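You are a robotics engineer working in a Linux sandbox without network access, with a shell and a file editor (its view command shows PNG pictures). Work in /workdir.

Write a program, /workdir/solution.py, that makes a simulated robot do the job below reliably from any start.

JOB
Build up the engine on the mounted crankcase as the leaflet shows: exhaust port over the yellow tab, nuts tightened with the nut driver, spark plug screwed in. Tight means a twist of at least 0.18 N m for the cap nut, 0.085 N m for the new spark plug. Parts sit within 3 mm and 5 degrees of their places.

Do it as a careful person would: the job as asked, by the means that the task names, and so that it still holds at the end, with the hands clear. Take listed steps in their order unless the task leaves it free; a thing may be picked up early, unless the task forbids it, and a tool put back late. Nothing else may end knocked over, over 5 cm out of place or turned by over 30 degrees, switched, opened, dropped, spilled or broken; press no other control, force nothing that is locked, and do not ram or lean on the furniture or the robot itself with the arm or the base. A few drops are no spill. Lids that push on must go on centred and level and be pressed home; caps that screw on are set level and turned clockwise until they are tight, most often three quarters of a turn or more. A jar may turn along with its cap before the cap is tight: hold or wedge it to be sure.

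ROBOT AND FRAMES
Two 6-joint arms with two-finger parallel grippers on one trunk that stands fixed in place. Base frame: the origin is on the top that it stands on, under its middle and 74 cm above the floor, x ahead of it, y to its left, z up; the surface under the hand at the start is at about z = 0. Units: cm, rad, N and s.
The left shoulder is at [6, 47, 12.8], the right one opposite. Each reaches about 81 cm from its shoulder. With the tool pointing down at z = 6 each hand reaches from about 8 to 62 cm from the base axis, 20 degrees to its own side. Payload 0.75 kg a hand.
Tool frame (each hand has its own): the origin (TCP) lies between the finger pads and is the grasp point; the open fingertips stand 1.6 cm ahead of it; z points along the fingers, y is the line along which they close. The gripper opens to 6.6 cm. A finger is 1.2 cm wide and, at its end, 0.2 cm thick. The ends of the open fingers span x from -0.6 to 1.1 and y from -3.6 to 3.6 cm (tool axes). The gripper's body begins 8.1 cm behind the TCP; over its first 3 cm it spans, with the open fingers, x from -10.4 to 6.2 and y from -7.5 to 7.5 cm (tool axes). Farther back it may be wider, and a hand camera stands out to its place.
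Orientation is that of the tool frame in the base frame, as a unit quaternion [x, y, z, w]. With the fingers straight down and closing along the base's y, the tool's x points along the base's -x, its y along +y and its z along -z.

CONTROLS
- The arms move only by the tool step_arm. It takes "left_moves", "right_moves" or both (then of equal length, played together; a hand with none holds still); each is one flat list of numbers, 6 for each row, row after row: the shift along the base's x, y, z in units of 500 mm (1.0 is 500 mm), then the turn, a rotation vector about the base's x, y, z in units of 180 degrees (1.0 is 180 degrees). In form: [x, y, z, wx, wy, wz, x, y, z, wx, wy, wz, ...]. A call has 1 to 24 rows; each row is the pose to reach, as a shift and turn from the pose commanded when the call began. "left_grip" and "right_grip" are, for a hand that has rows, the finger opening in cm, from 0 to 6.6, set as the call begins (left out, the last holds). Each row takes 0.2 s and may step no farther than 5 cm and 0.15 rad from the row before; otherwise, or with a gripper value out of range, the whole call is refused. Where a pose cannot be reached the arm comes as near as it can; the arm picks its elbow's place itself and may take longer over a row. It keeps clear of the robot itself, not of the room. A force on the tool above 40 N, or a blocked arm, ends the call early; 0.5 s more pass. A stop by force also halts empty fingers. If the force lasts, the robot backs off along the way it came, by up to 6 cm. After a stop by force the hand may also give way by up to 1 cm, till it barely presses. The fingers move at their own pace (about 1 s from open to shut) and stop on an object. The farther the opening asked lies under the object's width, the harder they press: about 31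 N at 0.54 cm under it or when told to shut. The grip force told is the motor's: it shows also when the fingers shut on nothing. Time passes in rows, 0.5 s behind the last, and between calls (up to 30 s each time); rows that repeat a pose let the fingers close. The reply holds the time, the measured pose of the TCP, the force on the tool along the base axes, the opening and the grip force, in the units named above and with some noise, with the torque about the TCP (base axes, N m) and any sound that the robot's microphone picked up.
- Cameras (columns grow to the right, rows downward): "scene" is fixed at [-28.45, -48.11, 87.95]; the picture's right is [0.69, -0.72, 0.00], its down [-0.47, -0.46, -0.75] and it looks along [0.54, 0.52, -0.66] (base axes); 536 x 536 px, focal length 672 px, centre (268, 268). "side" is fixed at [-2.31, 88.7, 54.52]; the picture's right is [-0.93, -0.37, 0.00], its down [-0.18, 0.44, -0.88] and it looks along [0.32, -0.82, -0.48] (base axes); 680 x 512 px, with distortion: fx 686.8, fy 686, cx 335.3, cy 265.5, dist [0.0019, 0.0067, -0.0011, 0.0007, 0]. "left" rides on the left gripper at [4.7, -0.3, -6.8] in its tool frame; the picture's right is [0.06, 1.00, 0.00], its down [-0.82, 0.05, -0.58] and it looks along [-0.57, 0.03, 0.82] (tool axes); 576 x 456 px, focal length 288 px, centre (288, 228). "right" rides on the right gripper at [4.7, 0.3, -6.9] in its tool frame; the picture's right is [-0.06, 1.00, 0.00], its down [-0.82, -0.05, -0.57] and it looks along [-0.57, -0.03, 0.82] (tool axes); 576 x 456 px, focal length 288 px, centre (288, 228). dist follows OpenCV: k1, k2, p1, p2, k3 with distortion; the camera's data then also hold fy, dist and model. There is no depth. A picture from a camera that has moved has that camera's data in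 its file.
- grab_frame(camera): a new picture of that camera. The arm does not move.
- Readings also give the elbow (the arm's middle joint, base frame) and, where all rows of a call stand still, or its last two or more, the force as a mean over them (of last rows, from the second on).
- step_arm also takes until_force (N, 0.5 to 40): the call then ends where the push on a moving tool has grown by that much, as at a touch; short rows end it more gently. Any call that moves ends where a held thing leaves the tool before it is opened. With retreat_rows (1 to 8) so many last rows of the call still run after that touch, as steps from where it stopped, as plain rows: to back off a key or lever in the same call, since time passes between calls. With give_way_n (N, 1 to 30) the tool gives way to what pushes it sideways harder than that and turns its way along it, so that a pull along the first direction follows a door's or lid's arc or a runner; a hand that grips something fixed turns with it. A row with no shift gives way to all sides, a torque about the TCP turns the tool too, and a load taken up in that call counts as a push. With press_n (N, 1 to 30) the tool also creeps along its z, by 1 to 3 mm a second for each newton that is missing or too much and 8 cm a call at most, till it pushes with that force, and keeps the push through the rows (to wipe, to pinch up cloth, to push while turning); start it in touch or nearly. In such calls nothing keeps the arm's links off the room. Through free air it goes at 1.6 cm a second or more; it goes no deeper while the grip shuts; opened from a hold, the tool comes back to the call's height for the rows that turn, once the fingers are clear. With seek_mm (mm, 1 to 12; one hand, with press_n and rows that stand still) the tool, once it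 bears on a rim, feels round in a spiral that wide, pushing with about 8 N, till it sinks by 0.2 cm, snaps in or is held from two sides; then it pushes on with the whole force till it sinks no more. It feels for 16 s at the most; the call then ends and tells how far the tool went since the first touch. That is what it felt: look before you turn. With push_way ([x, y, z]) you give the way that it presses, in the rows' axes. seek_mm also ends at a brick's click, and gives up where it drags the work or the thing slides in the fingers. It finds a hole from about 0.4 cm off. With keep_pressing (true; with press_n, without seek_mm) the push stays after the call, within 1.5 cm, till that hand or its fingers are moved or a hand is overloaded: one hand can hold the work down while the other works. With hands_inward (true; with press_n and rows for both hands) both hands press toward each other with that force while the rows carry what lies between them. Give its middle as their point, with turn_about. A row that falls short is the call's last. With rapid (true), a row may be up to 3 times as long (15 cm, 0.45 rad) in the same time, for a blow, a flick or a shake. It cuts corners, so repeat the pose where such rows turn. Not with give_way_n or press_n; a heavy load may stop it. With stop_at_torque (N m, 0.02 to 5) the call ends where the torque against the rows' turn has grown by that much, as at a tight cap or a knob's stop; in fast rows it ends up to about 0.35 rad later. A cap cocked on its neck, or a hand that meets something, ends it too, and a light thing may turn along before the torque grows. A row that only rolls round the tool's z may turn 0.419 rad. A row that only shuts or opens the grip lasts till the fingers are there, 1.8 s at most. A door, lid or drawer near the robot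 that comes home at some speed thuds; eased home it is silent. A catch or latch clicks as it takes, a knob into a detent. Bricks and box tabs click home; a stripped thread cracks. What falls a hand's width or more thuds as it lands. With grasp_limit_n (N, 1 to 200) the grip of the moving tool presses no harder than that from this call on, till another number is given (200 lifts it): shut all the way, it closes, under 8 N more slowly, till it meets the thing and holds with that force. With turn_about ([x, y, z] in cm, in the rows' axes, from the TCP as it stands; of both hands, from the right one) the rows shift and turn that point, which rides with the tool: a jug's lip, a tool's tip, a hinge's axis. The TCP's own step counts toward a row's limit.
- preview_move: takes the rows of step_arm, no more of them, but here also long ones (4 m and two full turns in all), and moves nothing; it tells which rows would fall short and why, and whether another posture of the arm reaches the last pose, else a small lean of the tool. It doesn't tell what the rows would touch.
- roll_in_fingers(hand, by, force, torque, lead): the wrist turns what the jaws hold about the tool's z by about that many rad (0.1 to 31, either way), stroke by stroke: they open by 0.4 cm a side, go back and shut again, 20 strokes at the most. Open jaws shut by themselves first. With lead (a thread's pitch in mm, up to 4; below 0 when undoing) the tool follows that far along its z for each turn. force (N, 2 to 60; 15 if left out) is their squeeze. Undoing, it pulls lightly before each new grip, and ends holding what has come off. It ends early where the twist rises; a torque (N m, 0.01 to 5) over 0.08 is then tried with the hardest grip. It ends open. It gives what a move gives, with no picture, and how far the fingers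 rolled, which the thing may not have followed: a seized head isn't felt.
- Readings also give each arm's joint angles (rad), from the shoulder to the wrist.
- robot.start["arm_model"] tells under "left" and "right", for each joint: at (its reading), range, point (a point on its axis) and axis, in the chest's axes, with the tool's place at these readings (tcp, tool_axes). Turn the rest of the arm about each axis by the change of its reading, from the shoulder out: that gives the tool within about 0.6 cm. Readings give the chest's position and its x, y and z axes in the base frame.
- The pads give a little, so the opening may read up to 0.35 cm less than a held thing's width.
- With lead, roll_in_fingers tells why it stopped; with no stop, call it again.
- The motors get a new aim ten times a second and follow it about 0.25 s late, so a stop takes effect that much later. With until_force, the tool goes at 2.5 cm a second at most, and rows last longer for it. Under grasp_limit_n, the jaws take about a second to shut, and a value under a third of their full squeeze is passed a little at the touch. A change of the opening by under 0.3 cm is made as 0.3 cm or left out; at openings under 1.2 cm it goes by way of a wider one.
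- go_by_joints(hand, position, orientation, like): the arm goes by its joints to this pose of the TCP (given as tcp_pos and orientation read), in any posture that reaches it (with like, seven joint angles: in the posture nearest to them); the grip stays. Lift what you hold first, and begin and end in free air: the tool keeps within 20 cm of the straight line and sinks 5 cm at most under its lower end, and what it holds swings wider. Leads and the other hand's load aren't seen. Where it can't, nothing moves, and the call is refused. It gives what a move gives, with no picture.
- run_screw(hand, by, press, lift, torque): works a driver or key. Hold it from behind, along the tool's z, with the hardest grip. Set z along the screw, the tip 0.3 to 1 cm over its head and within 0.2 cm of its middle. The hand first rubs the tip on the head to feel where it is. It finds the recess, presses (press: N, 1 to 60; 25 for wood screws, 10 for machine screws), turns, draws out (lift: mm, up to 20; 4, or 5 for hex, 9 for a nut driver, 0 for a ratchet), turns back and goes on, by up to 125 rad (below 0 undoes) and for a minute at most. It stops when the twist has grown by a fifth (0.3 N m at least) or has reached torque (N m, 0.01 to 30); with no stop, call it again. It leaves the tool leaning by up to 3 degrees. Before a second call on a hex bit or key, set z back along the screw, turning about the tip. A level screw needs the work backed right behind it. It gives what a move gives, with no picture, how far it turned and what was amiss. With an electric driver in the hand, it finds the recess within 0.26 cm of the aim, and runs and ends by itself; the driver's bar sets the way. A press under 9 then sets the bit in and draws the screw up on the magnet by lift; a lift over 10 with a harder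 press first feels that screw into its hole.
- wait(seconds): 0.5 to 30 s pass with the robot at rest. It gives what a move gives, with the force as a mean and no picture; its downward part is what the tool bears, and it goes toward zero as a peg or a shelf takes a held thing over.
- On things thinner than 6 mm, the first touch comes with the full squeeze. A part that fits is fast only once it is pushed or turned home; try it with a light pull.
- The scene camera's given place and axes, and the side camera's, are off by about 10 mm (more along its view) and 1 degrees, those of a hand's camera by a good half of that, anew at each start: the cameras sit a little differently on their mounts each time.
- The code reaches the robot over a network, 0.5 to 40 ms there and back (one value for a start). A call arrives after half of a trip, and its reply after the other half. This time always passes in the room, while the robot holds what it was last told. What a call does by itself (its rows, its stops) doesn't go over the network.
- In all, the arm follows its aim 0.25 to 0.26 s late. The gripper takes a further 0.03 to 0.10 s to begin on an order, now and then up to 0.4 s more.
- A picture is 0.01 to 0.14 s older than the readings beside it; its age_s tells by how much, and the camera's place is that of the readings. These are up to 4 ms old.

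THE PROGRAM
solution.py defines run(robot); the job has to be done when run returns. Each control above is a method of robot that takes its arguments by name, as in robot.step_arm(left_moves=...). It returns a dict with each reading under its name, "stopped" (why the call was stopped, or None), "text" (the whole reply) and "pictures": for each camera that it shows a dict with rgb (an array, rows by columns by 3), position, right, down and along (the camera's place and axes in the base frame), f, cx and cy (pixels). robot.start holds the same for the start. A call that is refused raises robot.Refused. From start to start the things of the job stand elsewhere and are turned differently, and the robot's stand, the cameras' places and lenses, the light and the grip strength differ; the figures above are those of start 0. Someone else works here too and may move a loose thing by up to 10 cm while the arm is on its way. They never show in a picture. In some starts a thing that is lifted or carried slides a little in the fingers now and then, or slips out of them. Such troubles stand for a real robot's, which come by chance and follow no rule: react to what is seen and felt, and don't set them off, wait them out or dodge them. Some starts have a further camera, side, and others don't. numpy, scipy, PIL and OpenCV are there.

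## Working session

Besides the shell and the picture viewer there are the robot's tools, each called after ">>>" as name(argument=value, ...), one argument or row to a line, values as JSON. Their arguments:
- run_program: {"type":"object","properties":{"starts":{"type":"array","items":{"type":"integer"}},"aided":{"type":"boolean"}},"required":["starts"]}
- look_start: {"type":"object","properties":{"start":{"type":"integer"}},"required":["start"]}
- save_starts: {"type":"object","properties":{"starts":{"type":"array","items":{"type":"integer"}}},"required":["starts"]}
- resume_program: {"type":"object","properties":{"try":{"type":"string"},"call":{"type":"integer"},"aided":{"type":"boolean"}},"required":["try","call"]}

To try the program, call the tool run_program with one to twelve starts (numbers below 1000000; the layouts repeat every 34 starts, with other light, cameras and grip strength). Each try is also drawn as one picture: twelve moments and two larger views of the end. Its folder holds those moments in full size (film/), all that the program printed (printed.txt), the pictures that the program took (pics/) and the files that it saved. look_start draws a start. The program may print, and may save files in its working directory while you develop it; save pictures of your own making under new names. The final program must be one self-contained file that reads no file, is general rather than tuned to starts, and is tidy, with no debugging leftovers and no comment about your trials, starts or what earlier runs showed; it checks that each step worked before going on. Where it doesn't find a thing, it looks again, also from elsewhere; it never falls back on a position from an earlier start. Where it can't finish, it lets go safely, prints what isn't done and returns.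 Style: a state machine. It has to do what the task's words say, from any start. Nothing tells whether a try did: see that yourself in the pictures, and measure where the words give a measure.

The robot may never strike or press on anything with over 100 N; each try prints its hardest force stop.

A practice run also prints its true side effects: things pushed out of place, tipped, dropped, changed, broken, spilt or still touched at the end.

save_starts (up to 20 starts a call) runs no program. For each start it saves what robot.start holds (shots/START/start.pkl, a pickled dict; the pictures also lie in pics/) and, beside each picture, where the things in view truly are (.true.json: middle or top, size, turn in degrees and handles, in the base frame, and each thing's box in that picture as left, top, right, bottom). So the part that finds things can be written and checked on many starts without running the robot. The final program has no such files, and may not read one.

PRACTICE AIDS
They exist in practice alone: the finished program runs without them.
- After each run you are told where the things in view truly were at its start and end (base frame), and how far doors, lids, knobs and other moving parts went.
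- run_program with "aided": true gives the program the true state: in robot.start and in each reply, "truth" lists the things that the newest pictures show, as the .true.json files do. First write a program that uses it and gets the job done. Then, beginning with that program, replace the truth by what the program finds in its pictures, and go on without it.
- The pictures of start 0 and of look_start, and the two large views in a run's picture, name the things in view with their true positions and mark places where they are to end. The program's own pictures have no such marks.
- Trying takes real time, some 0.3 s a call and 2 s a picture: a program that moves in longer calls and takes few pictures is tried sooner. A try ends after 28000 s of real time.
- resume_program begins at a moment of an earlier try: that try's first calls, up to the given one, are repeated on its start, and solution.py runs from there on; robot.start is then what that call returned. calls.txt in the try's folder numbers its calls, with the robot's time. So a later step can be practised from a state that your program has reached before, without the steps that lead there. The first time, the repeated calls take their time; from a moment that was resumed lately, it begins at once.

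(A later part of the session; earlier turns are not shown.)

>>> run_program(
  starts=[307,310,312,313,319,320,322,325,328,329,334,339],
)

```text
start 307: the program ran to its end; ended at 432 s after 208 calls; force stops 0; side effects: none; picture: runs/037_start307/film.png
truly, at the start (base frame, cm): green base gasket middle [49.6, 36.3, 1.6], turned -76.0 degrees; finned cylinder barrel middle [18.2, 3.0, 2.7], turned 144.0 degrees; copper head gasket middle [52.0, 27.0, 1.6], turned -76.0 degrees; cylinder head middle [35.0, 47.0, 1.3], turned 32.0 degrees; cap nut middle [35.8, -25.4, 0.7], turned -119.0 degrees; cap nut middle [30.7, -38.2, 0.7], turned 52.0 degrees; cap nut middle [27.1, 9.8, 0.7], turned -55.0 degrees; cap nut middle [45.9, -12.8, 0.7], turned -136.0 degrees; new spark plug middle [36.9, -9.6, 1.0], turned 118.0 degrees; peg board middle [28.5, -28.5, 1.0], turned -64.0 degrees; gasket rest middle [50.8, 31.6, 0.8], turned -76.0 degrees; engine leaflet middle [61.4, -2.1, 13.3], turned -98.0 degrees; teal nut driver middle [27.0, -45.5, 8.5], turned -107.0 degrees
truly, at the end (base frame, cm): green base gasket middle [34.7, 4.0, 8.9], turned 128.0 degrees; finned cylinder barrel middle [18.2, 3.0, 2.7], turned 144.0 degrees; copper head gasket middle [52.0, 27.0, 1.6], turned -76.0 degrees; cylinder head middle [35.0, 47.0, 1.3], turned 32.0 degrees; cap nut middle [35.8, -25.4, 0.7], turned -119.0 degrees; cap nut middle [30.7, -38.2, 0.7], turned 52.0 degrees; cap nut middle [27.1, 9.8, 0.7], turned -55.0 degrees; cap nut middle [45.9, -12.8, 0.7], turned -136.0 degrees; new spark plug middle [36.9, -9.6, 1.0], turned 118.0 degrees; teal nut driver middle [27.0, -45.5, 8.5], turned -107.0 degrees; nut driver stand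 middle [27.0, -45.5, 2.0], turned -107.0 degrees; peg board middle [28.5, -28.5, 1.0], turned -64.0 degrees; gasket rest middle [50.8, 31.6, 0.8], turned -76.0 degrees
Trouble: the left arm was stopped on its way.
Trouble: the base gasket is nowhere to be seen.
Trouble: no hand can take the base gasket.
Trouble: no hand can take the base gasket.
Trouble: no hand can take the base gasket.
Trouble: no hand can take the base gasket.
Trouble: no hand can take the base gasket.
Not done: fit the base gasket; fit the barrel; fit the head gasket; fit the head; start cap nut 1; start cap nut 2; start cap nut 3; start cap nut 4; tighten cap nut 1; tighten cap nut 2; tighten cap nut 3; tighten cap nut 4; put the driver back; screw in the spark plug.

start 310: the program ran to its end; ended at 1441 s after 704 calls; force stops 0; side effects: none; picture: runs/037_start310/film.png
truly, at the start (base frame, cm): green base gasket middle [35.1, 30.5, 1.6], turned -105.0 degrees; finned cylinder barrel middle [15.6, 29.7, 2.7], turned -70.0 degrees; copper head gasket middle [32.5, 21.2, 1.6], turned -105.0 degrees; cylinder head middle [38.1, 10.6, 1.3], turned 74.0 degrees; cap nut middle [30.6, 0.2, 0.7], turned 29.0 degrees; cap nut middle [26.4, -0.6, 1.5], turned 142.0 degrees; cap nut middle [9.3, 3.3, 0.7], turned 83.0 degrees; cap nut middle [29.9, -15.1, 2.3], turned -23.0 degrees; new spark plug middle [30.5, -29.1, 1.0], turned 166.0 degrees; peg board middle [25.4, -14.8, 1.0], turned -68.0 degrees; gasket rest middle [33.8, 25.9, 0.8], turned -105.0 degrees; engine leaflet middle [54.4, 5.3, 13.3], turned -91.0 degrees; teal nut driver middle [39.3, -43.0, 8.5], turned -112.0 degrees
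truly, at the end (base frame, cm): green base gasket middle [22.1, 2.0, 9.9], turned 90.0 degrees; finned cylinder barrel middle [21.5, 2.0, 12.6], turned -90.0 degrees; copper head gasket middle [22.1, 2.0, 15.4], turned 0.0 degrees; cylinder head middle [22.0, 2.0, 16.8], turned -91.0 degrees; cap nut middle [24.2, 4.2, 17.4], turned -145.0 degrees; cap nut middle [24.2, -0.2, 17.4], turned 141.0 degrees; cap nut middle [19.8, 4.2, 17.4], turned -88.0 degrees; cap nut middle [19.8, -0.2, 17.4], turned 63.0 degrees; new spark plug middle [22.0, 2.0, 19.8], turned 119.0 degrees; teal nut driver middle [39.4, -43.0, 8.5], turned -82.0 degrees; nut driver stand middle [39.3, -43.1, 2.0], turned -112.0 degrees; gasket rest middle [33.8, 25.9, 0.8], turned -105.0 degrees
Done: fit the base gasket.
Done: fit the barrel.
Done: fit the head gasket.
Done: fit the head.
Done: start cap nut 1.
Done: start cap nut 2.
Done: start cap nut 3.
Done: start cap nut 4.
Done: tighten cap nut 1.
Done: tighten cap nut 2.
Done: tighten cap nut 3.
Done: tighten cap nut 4.
Done: put the driver back.
Done: screw in the spark plug.
The engine is built.

start 312: the program ran to its end; ended at 1347 s after 705 calls; force stops 0; side effects: none; picture: runs/037_start312/film.png
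truly, at the start (base frame, cm): green base gasket middle [26.4, 30.5, 1.6], turned -84.0 degrees; finned cylinder barrel middle [8.6, -7.8, 2.7], turned 79.0 degrees; copper head gasket middle [27.5, 21.0, 1.6], turned -84.0 degrees; cylinder head middle [22.0, 4.5, 1.3], turned -36.0 degrees; cap nut middle [11.6, -1.1, 0.7], turned 60.0 degrees; cap nut middle [17.6, -35.2, 0.7], turned -6.0 degrees; cap nut middle [38.8, -12.4, 0.7], turned 176.0 degrees; cap nut middle [26.9, -4.8, 1.5], turned 161.0 degrees; new spark plug middle [9.6, -20.1, 1.0], turned -72.0 degrees; gasket rest middle [27.0, 25.7, 0.8], turned -84.0 degrees; engine leaflet middle [53.6, -2.3, 13.3], turned -87.0 degrees; peg board middle [26.0, -35.0, 1.0], turned -90.0 degrees; teal nut driver middle [38.7, -44.8, 8.5], turned -61.0 degrees
truly, at the end (base frame, cm): green base gasket middle [22.0, -8.1, 9.9], turned 180.0 degrees; finned cylinder barrel middle [21.4, -8.0, 12.6], turned -90.0 degrees; copper head gasket middle [22.1, -8.0, 15.4], turned -90.0 degrees; cylinder head middle [22.0, -8.0, 16.8], turned -179.0 degrees; cap nut middle [24.2, -10.1, 17.4], turned -117.0 degrees; cap nut middle [24.2, -5.8, 17.4], turned 154.0 degrees; cap nut middle [19.9, -10.1, 17.4], turned -66.0 degrees; cap nut middle [19.9, -5.8, 17.4], turned 32.0 degrees; new spark plug middle [22.0, -8.0, 19.8], turned 17.0 degrees; teal nut driver middle [38.7, -44.9, 8.5], turned 59.0 degrees; nut driver stand middle [38.8, -44.9, 2.0], turned -61.0 degrees; peg board middle [26.0, -35.0, 1.0], turned -90.0 degrees; gasket rest middle [27.0, 25.7, 0.8], turned -84.0 degrees
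Done: fit the base gasket.
Done: fit the barrel.
Done: fit the head gasket.
Done: fit the head.
Done: start cap nut 1.
Done: start cap nut 2.
Done: start cap nut 3.
Done: start cap nut 4.
Done: tighten cap nut 1.
Done: tighten cap nut 2.
Done: tighten cap nut 3.
Done: tighten cap nut 4.
Done: put the driver back.
Done: screw in the spark plug.
The engine is built.

start 313: the program ran to its end; ended at 1566 s after 769 calls; force stops 0; side effects: none; picture: runs/037_start313/film.png
truly, at the start (base frame, cm): green base gasket middle [29.3, 39.0, 1.6], turned -51.0 degrees; finned cylinder barrel middle [46.1, 4.5, 2.7], turned -79.0 degrees; copper head gasket middle [35.3, 31.5, 1.6], turned -51.0 degrees; cylinder head middle [10.6, 29.6, 1.3], turned 30.0 degrees; cap nut middle [36.1, -6.0, 0.7], turned -52.0 degrees; cap nut middle [27.0, 12.3, 1.5], turned -165.0 degrees; cap nut middle [26.7, -6.6, 0.7], turned -43.0 degrees; cap nut middle [40.4, -25.2, 0.7], turned -136.0 degrees; new spark plug middle [51.1, -7.7, 1.0], turned 57.0 degrees; peg board middle [33.7, -24.2, 1.0], turned -68.0 degrees; gasket rest middle [32.3, 35.3, 0.8], turned -51.0 degrees; teal nut driver middle [36.7, -40.3, 8.5], turned -107.0 degrees
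truly, at the end (base frame, cm): green base gasket middle [32.0, 7.0, 9.9], turned 0.0 degrees; finned cylinder barrel middle [31.4, 7.0, 12.6], turned -90.0 degrees; copper head gasket middle [32.0, 7.0, 15.4], turned 90.0 degrees; cylinder head middle [32.1, 7.0, 16.8], turned -180.0 degrees; cap nut middle [34.2, 9.2, 17.4], turned 103.0 degrees; cap nut middle [29.8, 9.2, 17.4], turned 80.0 degrees; cap nut middle [34.2, 4.8, 17.4], turned -55.0 degrees; cap nut middle [29.8, 4.8, 17.4], turned -36.0 degrees; new spark plug middle [32.1, 7.0, 19.8], turned -69.0 degrees; teal nut driver middle [36.8, -40.4, 8.5], turned -16.0 degrees; nut driver stand middle [36.8, -40.4, 2.0], turned -107.0 degrees; gasket rest middle [32.3, 35.3, 0.8], turned -51.0 degrees; peg board middle [33.5, -24.2, 1.0], turned -69.0 degrees
Done: fit the base gasket.
Done: fit the barrel.
Done: fit the head gasket.
Done: fit the head.
Trouble: the cap nut 1 can't be put in its place as it is held.
Done: start cap nut 1.
Done: start cap nut 2.
Done: start cap nut 3.
Done: start cap nut 4.
Done: tighten cap nut 1.
Done: tighten cap nut 2.
Done: tighten cap nut 3.
Done: tighten cap nut 4.
Done: put the driver back.
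Done: screw in the spark plug.
The engine is built.

start 319: the program ran to its end; ended at 1367 s after 706 calls; force stops 0; side effects: none; picture: runs/037_start319/film.png
truly, at the start (base frame, cm): green base gasket middle [37.0, 12.7, 1.6], turned -94.0 degrees; finned cylinder barrel middle [20.4, -3.5, 2.7], turned -14.0 degrees; copper head gasket middle [36.3, 3.2, 1.6], turned -94.0 degrees; cylinder head middle [24.4, 16.8, 1.3], turned -115.0 degrees; cap nut middle [42.1, -28.6, 0.7], turned 82.0 degrees; cap nut middle [44.6, -38.5, 0.7], turned 81.0 degrees; cap nut middle [28.7, -37.6, 0.7], turned 124.0 degrees; cap nut middle [28.8, -33.6, 0.7], turned 81.0 degrees; new spark plug middle [17.9, -16.1, 1.0], turned -7.0 degrees; teal nut driver middle [32.6, -55.6, 8.5], turned -52.0 degrees; peg board middle [36.0, -35.0, 1.0], turned -90.0 degrees; nut driver stand middle [32.6, -55.6, 2.0], turned -52.0 degrees; engine leaflet middle [58.6, -13.5, 13.3], turned -100.0 degrees
truly, at the end (base frame, cm): green base gasket middle [32.1, -8.0, 9.9], turned 0.0 degrees; finned cylinder barrel middle [31.5, -8.0, 12.6], turned -90.0 degrees; copper head gasket middle [32.0, -8.0, 15.4], turned -90.0 degrees; cylinder head middle [32.0, -8.0, 16.8], turned 89.0 degrees; cap nut middle [29.9, -10.1, 17.4], turned 9.0 degrees; cap nut middle [34.2, -5.8, 17.4], turned 128.0 degrees; cap nut middle [34.2, -10.1, 17.4], turned -85.0 degrees; cap nut middle [29.9, -5.8, 17.4], turned 30.0 degrees; new spark plug middle [32.0, -8.0, 19.8], turned 148.0 degrees; teal nut driver middle [32.6, -55.7, 8.5], turned -52.0 degrees; nut driver stand middle [32.6, -55.7, 2.0], turned -52.0 degrees; peg board middle [36.0, -35.0, 1.0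], turned -90.0 degrees
Trouble: the right hand was stopped on its way up.
Done: fit the base gasket.
Done: fit the barrel.
Done: fit the head gasket.
Done: fit the head.
Done: start cap nut 1.
Done: start cap nut 2.
Done: start cap nut 3.
Done: start cap nut 4.
Done: tighten cap nut 1.
Done: tighten cap nut 2.
Done: tighten cap nut 3.
Done: tighten cap nut 4.
Done: put the driver back.
Done: screw in the spark plug.
The engine is built.

start 320: the program ran to its end; ended at 1714 s after 782 calls; force stops 0; side effects: none; picture: runs/037_start320/film.png
truly, at the start (base frame, cm): green base gasket middle [44.3, 40.1, 1.6], turned -108.0 degrees; finned cylinder barrel middle [46.4, 5.7, 2.7], turned -9.0 degrees; copper head gasket middle [41.3, 30.9, 1.6], turned -108.0 degrees; cylinder head middle [20.4, 20.3, 1.3], turned 67.0 degrees; cap nut middle [44.3, -31.4, 0.7], turned -108.0 degrees; cap nut middle [24.1, -23.4, 0.7], turned -179.0 degrees; cap nut middle [24.7, -8.2, 0.7], turned -146.0 degrees; cap nut middle [27.1, -7.8, 0.7], turned -89.0 degrees; new spark plug middle [23.1, -12.3, 1.0], turned -7.0 degrees; peg board middle [36.0, -25.0, 1.0], turned -90.0 degrees; gasket rest middle [42.8, 35.5, 0.8], turned -108.0 degrees; teal nut driver middle [47.3, -39.4, 8.5], turned -82.0 degrees; engine leaflet middle [66.2, 5.2, 13.3], turned -92.0 degrees
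truly, at the end (base frame, cm): green base gasket middle [32.0, 2.0, 9.9], turned 1.0 degrees; finned cylinder barrel middle [31.5, 2.0, 12.6], turned -90.0 degrees; copper head gasket middle [32.0, 2.0, 15.4], turned 0.0 degrees; cylinder head middle [32.0, 2.0, 16.8], turned 0.0 degrees; cap nut middle [29.8, -0.1, 17.4], turned 126.0 degrees; cap nut middle [34.1, 4.2, 17.4], turned -144.0 degrees; cap nut middle [29.8, 4.2, 17.4], turned 4.0 degrees; cap nut middle [34.2, -0.1, 17.4], turned 6.0 degrees; new spark plug middle [32.0, 2.0, 19.8], turned 106.0 degrees; teal nut driver middle [47.1, -39.4, 8.5], turned -82.0 degrees; nut driver stand middle [47.1, -39.4, 2.0], turned -82.0 degrees; gasket rest middle [42.8, 35.5, 0.8], turned -108.0 degrees; peg board middle [36.0, -25.0, 1.0], turned -90.0 degrees
Done: fit the base gasket.
Done: fit the barrel.
Done: fit the head gasket.
Done: fit the head.
Done: start cap nut 1.
Done: start cap nut 2.
Done: start cap nut 3.
Done: start cap nut 4.
Done: tighten cap nut 1.
Done: tighten cap nut 2.
Done: tighten cap nut 3.
Done: tighten cap nut 4.
Done: put the driver back.
Done: screw in the spark plug.
The engine is built.

start 322: the program ran to its end; ended at 1367 s after 704 calls; force stops 0; side effects: none; picture: runs/037_start322/film.png
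truly, at the start (base frame, cm): green base gasket middle [32.1, 22.2, 1.6], turned -95.0 degrees; finned cylinder barrel middle [11.1, -8.0, 2.7], turned -85.0 degrees; copper head gasket middle [31.2, 12.7, 1.6], turned -95.0 degrees; cylinder head middle [14.1, 31.3, 1.3], turned 13.0 degrees; cap nut middle [14.1, -29.3, 0.7], turned -46.0 degrees; cap nut middle [31.5, 4.3, 0.7], turned 52.0 degrees; cap nut middle [34.1, -8.1, 0.7], turned 124.0 degrees; cap nut middle [17.8, -37.1, 0.7], turned 129.0 degrees; new spark plug middle [34.8, -19.6, 1.0], turned -28.0 degrees; peg board middle [26.0, -30.0, 1.0], turned -90.0 degrees; gasket rest middle [31.6, 17.5, 0.8], turned -95.0 degrees; teal nut driver middle [38.1, -43.6, 8.5], turned -63.0 degrees; engine leaflet middle [54.6, 2.8, 13.3], turned -96.0 degrees; nut driver stand middle [38.1, -43.6, 2.0], turned -63.0 degrees
truly, at the end (base frame, cm): green base gasket middle [21.9, -3.0, 9.9], turned 180.0 degrees; finned cylinder barrel middle [21.4, -3.0, 12.6], turned -90.0 degrees; copper head gasket middle [22.0, -3.0, 15.4], turned 90.0 degrees; cylinder head middle [22.0, -3.0, 16.8], turned -91.0 degrees; cap nut middle [24.2, -5.1, 17.4], turned -162.0 degrees; cap nut middle [24.2, -0.8, 17.4], turned 67.0 degrees; cap nut middle [19.9, -5.1, 17.4], turned 114.0 degrees; cap nut middle [19.9, -0.8, 17.4], turned -26.0 degrees; new spark plug middle [22.0, -3.0, 19.8], turned 120.0 degrees; teal nut driver middle [38.0, -43.6, 8.5], turned -3.0 degrees; nut driver stand middle [38.1, -43.7, 2.0], turned -63.0 degrees; peg board middle [26.0, -30.0, 1.0], turned -90.0 degrees
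Done: fit the base gasket.
Done: fit the barrel.
Done: fit the head gasket.
Done: fit the head.
Done: start cap nut 1.
Done: start cap nut 2.
Done: start cap nut 3.
Trouble: the right hand was stopped on its way up.
Done: start cap nut 4.
Done: tighten cap nut 1.
Done: tighten cap nut 2.
Done: tighten cap nut 3.
Done: tighten cap nut 4.
Done: put the driver back.
Done: screw in the spark plug.
The engine is built.

start 325: the program ran to its end; ended at 1646 s after 793 calls; force stops 2, the hardest at 40 N; side effects: none; picture: runs/037_start325/film.png
truly, at the start (base frame, cm): green base gasket middle [40.9, 23.4, 1.6], turned -94.0 degrees; finned cylinder barrel middle [30.3, 13.4, 2.7], turned -17.0 degrees; copper head gasket middle [40.1, 13.8, 1.6], turned -94.0 degrees; cylinder head middle [26.0, 27.7, 1.3], turned -17.0 degrees; cap nut middle [46.9, -17.8, 0.7], turned -141.0 degrees; cap nut middle [46.4, -14.6, 0.7], turned -118.0 degrees; cap nut middle [30.1, -14.7, 0.7], turned -89.0 degrees; new spark plug middle [40.7, -16.0, 1.0], turned 54.0 degrees; teal nut driver middle [28.7, -45.8, 8.5], turned -95.0 degrees; peg board middle [41.7, -32.7, 1.0], turned -80.0 degrees; gasket rest middle [40.5, 18.6, 0.8], turned -94.0 degrees; nut driver stand middle [28.7, -45.8, 2.0], turned -95.0 degrees; engine leaflet middle [64.4, -2.6, 13.3], turned -94.0 degrees
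truly, at the end (base frame, cm): green base gasket middle [32.0, -3.0, 9.9], turned 90.0 degrees; finned cylinder barrel middle [31.5, -3.0, 12.6], turned -91.0 degrees; copper head gasket middle [32.0, -2.9, 15.4], turned 0.0 degrees; cylinder head middle [32.0, -3.1, 16.8], turned 180.0 degrees; cap nut middle [29.8, -5.2, 17.4], turned -158.0 degrees; cap nut middle [34.2, -0.8, 17.4], turned -115.0 degrees; cap nut middle [29.8, -0.8, 17.4], turned -10.0 degrees; cap nut middle [34.2, -5.2, 17.4], turned -79.0 degrees; new spark plug middle [32.0, -3.1, 19.8], turned 17.0 degrees; teal nut driver middle [28.6, -45.9, 8.5], turned 145.0 degrees; nut driver stand middle [28.6, -45.9, 2.0], turned -95.0 degrees; peg board middle [41.7, -32.7, 1.0], turned -80.0 degrees
Done: fit the base gasket.
Done: fit the barrel.
Done: fit the head gasket.
Done: fit the head.
Done: start cap nut 1.
Done: start cap nut 2.
Done: start cap nut 3.
Done: start cap nut 4.
Done: tighten cap nut 1.
Done: tighten cap nut 2.
Done: tighten cap nut 3.
Done: tighten cap nut 4.
Done: put the driver back.
Done: screw in the spark plug.
The engine is built.

start 328: the program ran to its end; ended at 1379 s after 716 calls; force stops 0; side effects: none; picture: runs/037_start328/film.png
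truly, at the start (base frame, cm): green base gasket middle [34.6, 23.0, 1.6], turned -82.0 degrees; finned cylinder barrel middle [11.6, 0.2, 2.7], turned 84.0 degrees; copper head gasket middle [36.1, 13.5, 1.6], turned -82.0 degrees; cylinder head middle [12.8, 11.3, 1.3], turned 47.0 degrees; cap nut middle [12.8, -13.6, 0.7], turned 76.0 degrees; cap nut middle [32.9, -35.7, 0.7], turned -24.0 degrees; cap nut middle [15.4, -7.4, 0.7], turned 7.0 degrees; cap nut middle [39.6, -4.5, 0.7], turned 136.0 degrees; new spark plug middle [14.9, -18.8, 1.0], turned 115.0 degrees; gasket rest middle [35.3, 18.2, 0.8], turned -82.0 degrees; engine leaflet middle [53.7, 5.7, 13.3], turned -87.0 degrees; peg board middle [26.0, -30.0, 1.0], turned -90.0 degrees; teal nut driver middle [35.7, -48.3, 8.5], turned -119.0 degrees
truly, at the end (base frame, cm): green base gasket middle [22.1, -3.0, 9.9], turned -179.0 degrees; finned cylinder barrel middle [21.5, -3.0, 12.6], turned -90.0 degrees; copper head gasket middle [22.0, -3.0, 15.4], turned -90.0 degrees; cylinder head middle [22.0, -3.1, 16.8], turned 90.0 degrees; cap nut middle [24.2, -5.2, 17.4], turned 19.0 degrees; cap nut middle [19.8, -5.2, 17.4], turned -79.0 degrees; cap nut middle [19.8, -0.8, 17.4], turned -121.0 degrees; cap nut middle [24.2, -0.8, 17.4], turned 56.0 degrees; new spark plug middle [22.0, -3.1, 19.8], turned 94.0 degrees; teal nut driver middle [35.6, -48.4, 8.5], turned 91.0 degrees; nut driver stand middle [35.6, -48.3, 2.0], turned -119.0 degrees; peg board middle [26.0, -30.0, 1.0], turned -90.0 degrees
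Done: fit the base gasket.
Done: fit the barrel.
Done: fit the head gasket.
Done: fit the head.
Done: start cap nut 1.
Done: start cap nut 2.
Done: start cap nut 3.
Done: start cap nut 4.
Done: tighten cap nut 1.
Done: tighten cap nut 2.
Done: tighten cap nut 3.
Done: tighten cap nut 4.
Done: put the driver back.
Done: screw in the spark plug.
The engine is built.

start 329: the program ran to its end; ended at 1715 s after 792 calls; force stops 0; side effects: none; picture: runs/037_start329/film.png
truly, at the start (base frame, cm): green base gasket middle [40.8, 23.0, 1.6], turned -107.0 degrees; finned cylinder barrel middle [24.3, 20.3, 2.7], turned 92.0 degrees; copper head gasket middle [38.0, 13.8, 1.6], turned -107.0 degrees; cylinder head middle [16.0, 33.3, 1.3], turned 33.0 degrees; cap nut middle [24.1, -4.0, 0.7], turned -92.0 degrees; cap nut middle [25.8, -24.9, 2.3], turned 18.0 degrees; cap nut middle [30.7, -9.1, 0.7], turned 68.0 degrees; cap nut middle [37.6, -6.0, 0.7], turned 66.0 degrees; new spark plug middle [44.3, -34.4, 1.0], turned 23.0 degrees; peg board middle [25.6, -23.3, 1.0], turned -126.0 degrees; teal nut driver middle [29.7, -40.7, 8.5], turned -112.0 degrees; gasket rest middle [39.4, 18.4, 0.8], turned -107.0 degrees; engine leaflet middle [61.5, -9.9, 13.3], turned -96.0 degrees; nut driver stand middle [29.7, -40.7, 2.0], turned -112.0 degrees
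truly, at the end (base frame, cm): green base gasket middle [32.1, 1.9, 9.9], turned 90.0 degrees; finned cylinder barrel middle [31.4, 2.0, 12.6], turned -90.0 degrees; copper head gasket middle [32.0, 2.0, 15.4], turned 0.0 degrees; cylinder head middle [32.1, 2.0, 16.8], turned -180.0 degrees; cap nut middle [29.8, -0.1, 17.4], turned -158.0 degrees; cap nut middle [29.8, 4.2, 17.4], turned 124.0 degrees; cap nut middle [34.2, -0.1, 17.4], turned -45.0 degrees; cap nut middle [34.1, 4.2, 17.4], turned -25.0 degrees; new spark plug middle [32.1, 2.0, 19.8], turned -150.0 degrees; teal nut driver middle [29.6, -40.8, 8.5], turned -81.0 degrees; nut driver stand middle [29.7, -40.8, 2.0], turned -112.0 degrees; peg board middle [25.6, -23.3, 1.0], turned -126.0 degrees
Done: fit the base gasket.
Done: fit the barrel.
Done: fit the head gasket.
Done: fit the head.
Trouble: the cap nut 1 can't be put in its place as it is held.
Done: start cap nut 1.
Done: start cap nut 2.
Done: start cap nut 3.
Done: start cap nut 4.
Done: tighten cap nut 1.
Done: tighten cap nut 2.
Done: tighten cap nut 3.
Done: tighten cap nut 4.
Done: put the driver back.
Done: screw in the spark plug.
The engine is built.

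start 334: the program ran to its end; ended at 1485 s after 744 calls; force stops 0; side effects: none; picture: runs/037_start334/film.png
truly, at the start (base frame, cm): green base gasket middle [33.0, 19.1, 1.6], turned -64.0 degrees; finned cylinder barrel middle [17.1, 29.0, 2.7], turned 68.0 degrees; copper head gasket middle [37.2, 10.5, 1.6], turned -64.0 degrees; cylinder head middle [10.4, 3.0, 1.3], turned 130.0 degrees; cap nut middle [30.4, -15.9, 0.7], turned 141.0 degrees; cap nut middle [14.9, -9.4, 0.7], turned -147.0 degrees; cap nut middle [31.3, -25.1, 0.7], turned -66.0 degrees; cap nut middle [39.7, -30.8, 0.7], turned 17.0 degrees; new spark plug middle [39.1, -20.3, 1.0], turned -171.0 degrees; gasket rest middle [35.1, 14.8, 0.8], turned -64.0 degrees; peg board middle [24.8, -20.8, 1.0], turned -85.0 degrees; engine leaflet middle [54.1, 8.2, 13.3], turned -90.0 degrees; teal nut driver middle [41.7, -45.3, 8.5], turned -72.0 degrees; nut driver stand middle [41.7, -45.3, 2.0], turned -72.0 degrees
truly, at the end (base frame, cm): green base gasket middle [27.1, -3.0, 9.9], turned -180.0 degrees; finned cylinder barrel middle [26.5, -3.0, 12.6], turned -90.0 degrees; copper head gasket middle [26.9, -2.9, 15.4], turned 0.0 degrees; cylinder head middle [27.1, -3.0, 16.8], turned -90.0 degrees; cap nut middle [29.2, -0.8, 17.4], turned 0.0 degrees; cap nut middle [29.2, -5.1, 17.4], turned -161.0 degrees; cap nut middle [24.9, -0.8, 17.4], turned -87.0 degrees; cap nut middle [24.9, -5.1, 17.4], turned -35.0 degrees; new spark plug middle [27.1, -3.0, 19.8], turned -165.0 degrees; teal nut driver middle [41.7, -45.3, 8.5], turned -72.0 degrees; nut driver stand middle [41.6, -45.3, 2.0], turned -72.0 degrees; peg board middle [24.8, -20.8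, 1.0], turned -85.0 degrees
Done: fit the base gasket.
Done: fit the barrel.
Done: fit the head gasket.
Done: fit the head.
Done: start cap nut 1.
Done: start cap nut 2.
Done: start cap nut 3.
Done: start cap nut 4.
Done: tighten cap nut 1.
Done: tighten cap nut 2.
Done: tighten cap nut 3.
Done: tighten cap nut 4.
Done: put the driver back.
Done: screw in the spark plug.
The engine is built.

start 339: the program ran to its end; ended at 1535 s after 743 calls; force stops 0; side effects: none; picture: runs/037_start339/film.png
truly, at the start (base frame, cm): green base gasket middle [27.5, 36.8, 1.6], turned -99.0 degrees; finned cylinder barrel middle [32.0, 7.3, 2.7], turned 83.0 degrees; copper head gasket middle [26.1, 27.3, 1.6], turned -99.0 degrees; cylinder head middle [15.7, 17.4, 1.3], turned -145.0 degrees; cap nut middle [35.5, -28.8, 2.3], turned -20.0 degrees; cap nut middle [19.4, -31.0, 0.7], turned 162.0 degrees; cap nut middle [43.7, -26.7, 0.7], turned -78.0 degrees; cap nut middle [33.9, -10.0, 0.7], turned -137.0 degrees; new spark plug middle [21.6, -23.8, 1.0], turned -47.0 degrees; teal nut driver middle [43.4, -36.1, 8.5], turned -102.0 degrees; peg board middle [32.1, -31.1, 1.0], turned -94.0 degrees; nut driver stand middle [43.4, -36.1, 2.0], turned -102.0 degrees; engine leaflet middle [56.7, 2.1, 13.3], turned -105.0 degrees; gasket rest middle [26.8, 32.1, 0.8], turned -99.0 degrees
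truly, at the end (base frame, cm): green base gasket middle [27.1, -3.1, 9.9], turned -90.0 degrees; finned cylinder barrel middle [26.5, -3.0, 12.6], turned -90.0 degrees; copper head gasket middle [27.0, -3.0, 15.4], turned 0.0 degrees; cylinder head middle [27.0, -3.0, 16.8], turned 89.0 degrees; cap nut middle [24.9, -0.8, 17.4], turned 31.0 degrees; cap nut middle [24.9, -5.1, 17.4], turned -158.0 degrees; cap nut middle [29.2, -0.8, 17.4], turned 6.0 degrees; cap nut middle [29.2, -5.1, 17.4], turned -26.0 degrees; new spark plug middle [27.0, -3.0, 19.8], turned 46.0 degrees; teal nut driver middle [43.2, -36.2, 8.5], turned -72.0 degrees; nut driver stand middle [43.3, -36.2, 2.0], turned -101.0 degrees; gasket rest middle [26.8, 32.1, 0.8], turned -99.0 degrees; peg board middle [32.1, -31.1, 1.0], turned -94.0 degrees
Done: fit the base gasket.
Done: fit the barrel.
Done: fit the head gasket.
Done: fit the head.
Done: start cap nut 1.
Done: start cap nut 2.
Done: start cap nut 3.
Done: start cap nut 4.
Done: tighten cap nut 1.
Done: tighten cap nut 2.
Done: tighten cap nut 3.
Done: tighten cap nut 4.
Done: put the driver back.
Done: screw in the spark plug.
The engine is built.
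```

```bash
cd /workdir; cmp solution.py dev/solution_037.py && echo same; wc solution.py; ls runs | tail -14; tail -30 runs/037_start307/printed.txt
```

```text
same
  2321  14875 121443 solution.py
035_start276
036_start276
037_start307
037_start310
037_start312
037_start313
037_start319
037_start320
037_start322
037_start325
037_start328
037_start329
037_start334
037_start339
Trouble: the left arm was stopped on its way.
Trouble: the base gasket is nowhere to be seen.
Trouble: no hand can take the base gasket.
Trouble: no hand can take the base gasket.
Trouble: no hand can take the base gasket.
Trouble: no hand can take the base gasket.
Trouble: no hand can take the base gasket.
Not done: fit the base gasket; fit the barrel; fit the head gasket; fit the head; start cap nut 1; start cap nut 2; start cap nut 3; start cap nut 4; tighten cap nut 1; tighten cap nut 2; tighten cap nut 3; tighten cap nut 4; put the driver back; screw in the spark plug.
```

View /workdir/runs/037_start307/film.png

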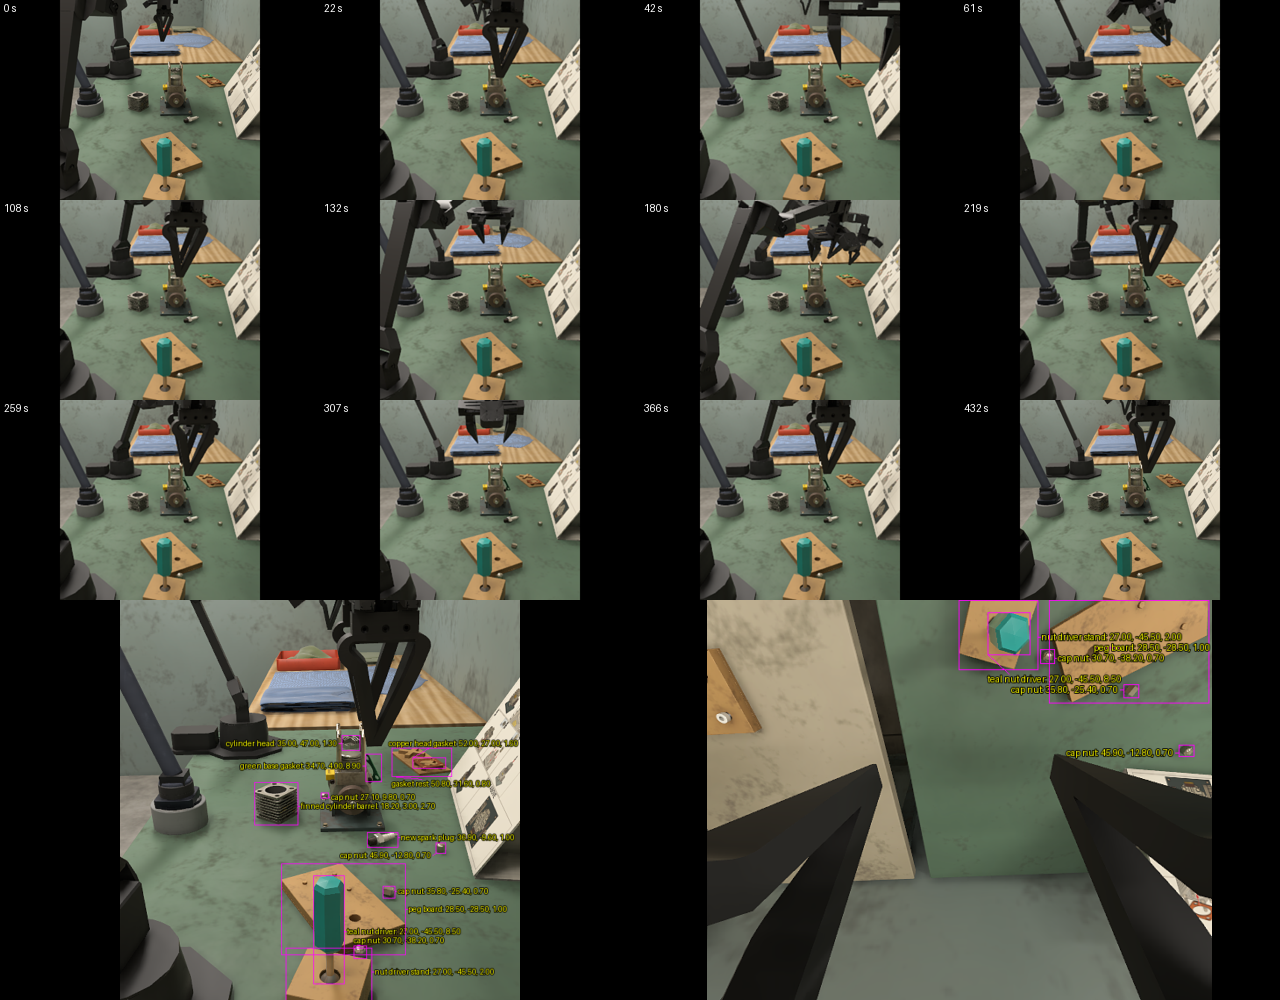

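```bash
cd /workdir; ls runs/037_start307 runs/037_start325; grep -n -i -E "stop|left the|slip" runs/037_start307/calls.txt | head -20; echo ----; sed -n 1,3p runs/037_start307/calls.txt | cut -c1-300; echo ---; for s in 310 312 313 319 320 322 325 328 329 334 339; do echo "== $s"; cat runs/037_start$s/printed.txt | cut -c1-200; done; grep -n -i -E "force|stopp" runs/037_start325/calls.txt | grep -v -i until_force | cut -c1-260 | head
```

```text
runs/037_start307:
calls.txt
film
film.png
pics
printed.txt
solution.py

runs/037_start325:
calls.txt
film
film.png
pics
printed.txt
solution.py
----
1 0.9 s go_by_joints
2 1.6 s go_by_joints
3 4.2 s step_arm
---
== 310
Done: fit the base gasket.
Done: fit the barrel.
Done: fit the head gasket.
Done: fit the head.
Done: start cap nut 1.
Done: start cap nut 2.
Done: start cap nut 3.
Done: start cap nut 4.
Done: tighten cap nut 1.
Done: tighten cap nut 2.
Done: tighten cap nut 3.
Done: tighten cap nut 4.
Done: put the driver back.
Done: screw in the spark plug.
The engine is built.
== 312
Done: fit the base gasket.
Done: fit the barrel.
Done: fit the head gasket.
Done: fit the head.
Done: start cap nut 1.
Done: start cap nut 2.
Done: start cap nut 3.
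Done: start cap nut 4.
Done: tighten cap nut 1.
Done: tighten cap nut 2.
Done: tighten cap nut 3.
Done: tighten cap nut 4.
Done: put the driver back.
Done: screw in the spark plug.
The engine is built.
== 313
Done: fit the base gasket.
Done: fit the barrel.
Done: fit the head gasket.
Done: fit the head.
Trouble: the cap nut 1 can't be put in its place as it is held.
Done: start cap nut 1.
Done: start cap nut 2.
Done: start cap nut 3.
Done: start cap nut 4.
Done: tighten cap nut 1.
Done: tighten cap nut 2.
Done: tighten cap nut 3.
Done: tighten cap nut 4.
Done: put the driver back.
Done: screw in the spark plug.
The engine is built.
== 319
Trouble: the right hand was stopped on its way up.
Done: fit the base gasket.
Done: fit the barrel.
Done: fit the head gasket.
Done: fit the head.
Done: start cap nut 1.
Done: start cap nut 2.
Done: start cap nut 3.
Done: start cap nut 4.
Done: tighten cap nut 1.
Done: tighten cap nut 2.
Done: tighten cap nut 3.
Done: tighten cap nut 4.
Done: put the driver back.
Done: screw in the spark plug.
The engine is built.
== 320
Done: fit the base gasket.
Done: fit the barrel.
Done: fit the head gasket.
Done: fit the head.
Done: start cap nut 1.
Done: start cap nut 2.
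Done: start cap nut 3.
Done: start cap nut 4.
Done: tighten cap nut 1.
Done: tighten cap nut 2.
Done: tighten cap nut 3.
Done: tighten cap nut 4.
Done: put the driver back.
Done: screw in the spark plug.
The engine is built.
== 322
Done: fit the base gasket.
Done: fit the barrel.
Done: fit the head gasket.
Done: fit the head.
Done: start cap nut 1.
Done: start cap nut 2.
Done: start cap nut 3.
Trouble: the right hand was stopped on its way up.
Done: start cap nut 4.
Done: tighten cap nut 1.
Done: tighten cap nut 2.
Done: tighten cap nut 3.
Done: tighten cap nut 4.
Done: put the driver back.
Done: screw in the spark plug.
The engine is built.
== 325
Done: fit the base gasket.
Done: fit the barrel.
Done: fit the head gasket.
Done: fit the head.
Done: start cap nut 1.
Done: start cap nut 2.
Done: start cap nut 3.
Done: start cap nut 4.
Done: tighten cap nut 1.
Done: tighten cap nut 2.
Done: tighten cap nut 3.
Done: tighten cap nut 4.
Done: put the driver back.
Done: screw in the spark plug.
The engine is built.
== 328
Done: fit the base gasket.
Done: fit the barrel.
Done: fit the head gasket.
Done: fit the head.
Done: start cap nut 1.
Done: start cap nut 2.
Done: start cap nut 3.
Done: start cap nut 4.
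Done: tighten cap nut 1.
Done: tighten cap nut 2.
Done: tighten cap nut 3.
Done: tighten cap nut 4.
Done: put the driver back.
Done: screw in the spark plug.
The engine is built.
== 329
Done: fit the base gasket.
Done: fit the barrel.
Done: fit the head gasket.
Done: fit the head.
Trouble: the cap nut 1 can't be put in its place as it is held.
Done: start cap nut 1.
Done: start cap nut 2.
Done: start cap nut 3.
Done: start cap nut 4.
Done: tighten cap nut 1.
Done: tighten cap nut 2.
Done: tighten cap nut 3.
Done: tighten cap nut 4.
Done: put the driver back.
Done: screw in the spark plug.
The engine is built.
== 334
Done: fit the base gasket.
Done: fit the barrel.
Done: fit the head gasket.
Done: fit the head.
Done: start cap nut 1.
Done: start cap nut 2.
Done: start cap nut 3.
Done: start cap nut 4.
Done: tighten cap nut 1.
Done: tighten cap nut 2.
Done: tighten cap nut 3.
Done: tighten cap nut 4.
Done: put the driver back.
Done: screw in the spark plug.
The engine is built.
== 339
Done: fit the base gasket.
Done: fit the barrel.
Done: fit the head gasket.
Done: fit the head.
Done: start cap nut 1.
Done: start cap nut 2.
Done: start cap nut 3.
Done: start cap nut 4.
Done: tighten cap nut 1.
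Done: tighten cap nut 2.
Done: tighten cap nut 3.
Done: tighten cap nut 4.
Done: put the driver back.
Done: screw in the spark plug.
The engine is built.
```

```bash
cd /workdir; grep -n -i -E "open\(|pickle|np\.load|imread|imwrite|truth|start [0-9]+|trial|debug|TODO" solution.py | head; python -c "import ast;ast.parse(open('solution.py').read());print('ok')"; sed -n 1,30p solution.py
```

```text
ok
"""Builds up the blower engine: gaskets, barrel, head, cap nuts and spark plug.

Lengths are in cm and angles in rad. The arms' readings are off by some degrees, so the program first
calibrates both arms from hand-camera pictures; all planning is then done in that calibrated frame.
"""
import collections
import itertools

import cv2
import numpy as np
from scipy import ndimage
from scipy.sparse import csgraph
from scipy.spatial.transform import Rotation

# ----------------------------------------------------------------------------- geometry

X, Y, Z = np.eye(3)
DEG = np.pi / 180


def vec(*values):
    return np.array(values, float)


def norm(v):
    return np.linalg.norm(v, axis=-1)


def unit(v):
    return v / (norm(v)[..., None] + 1e-12)
```

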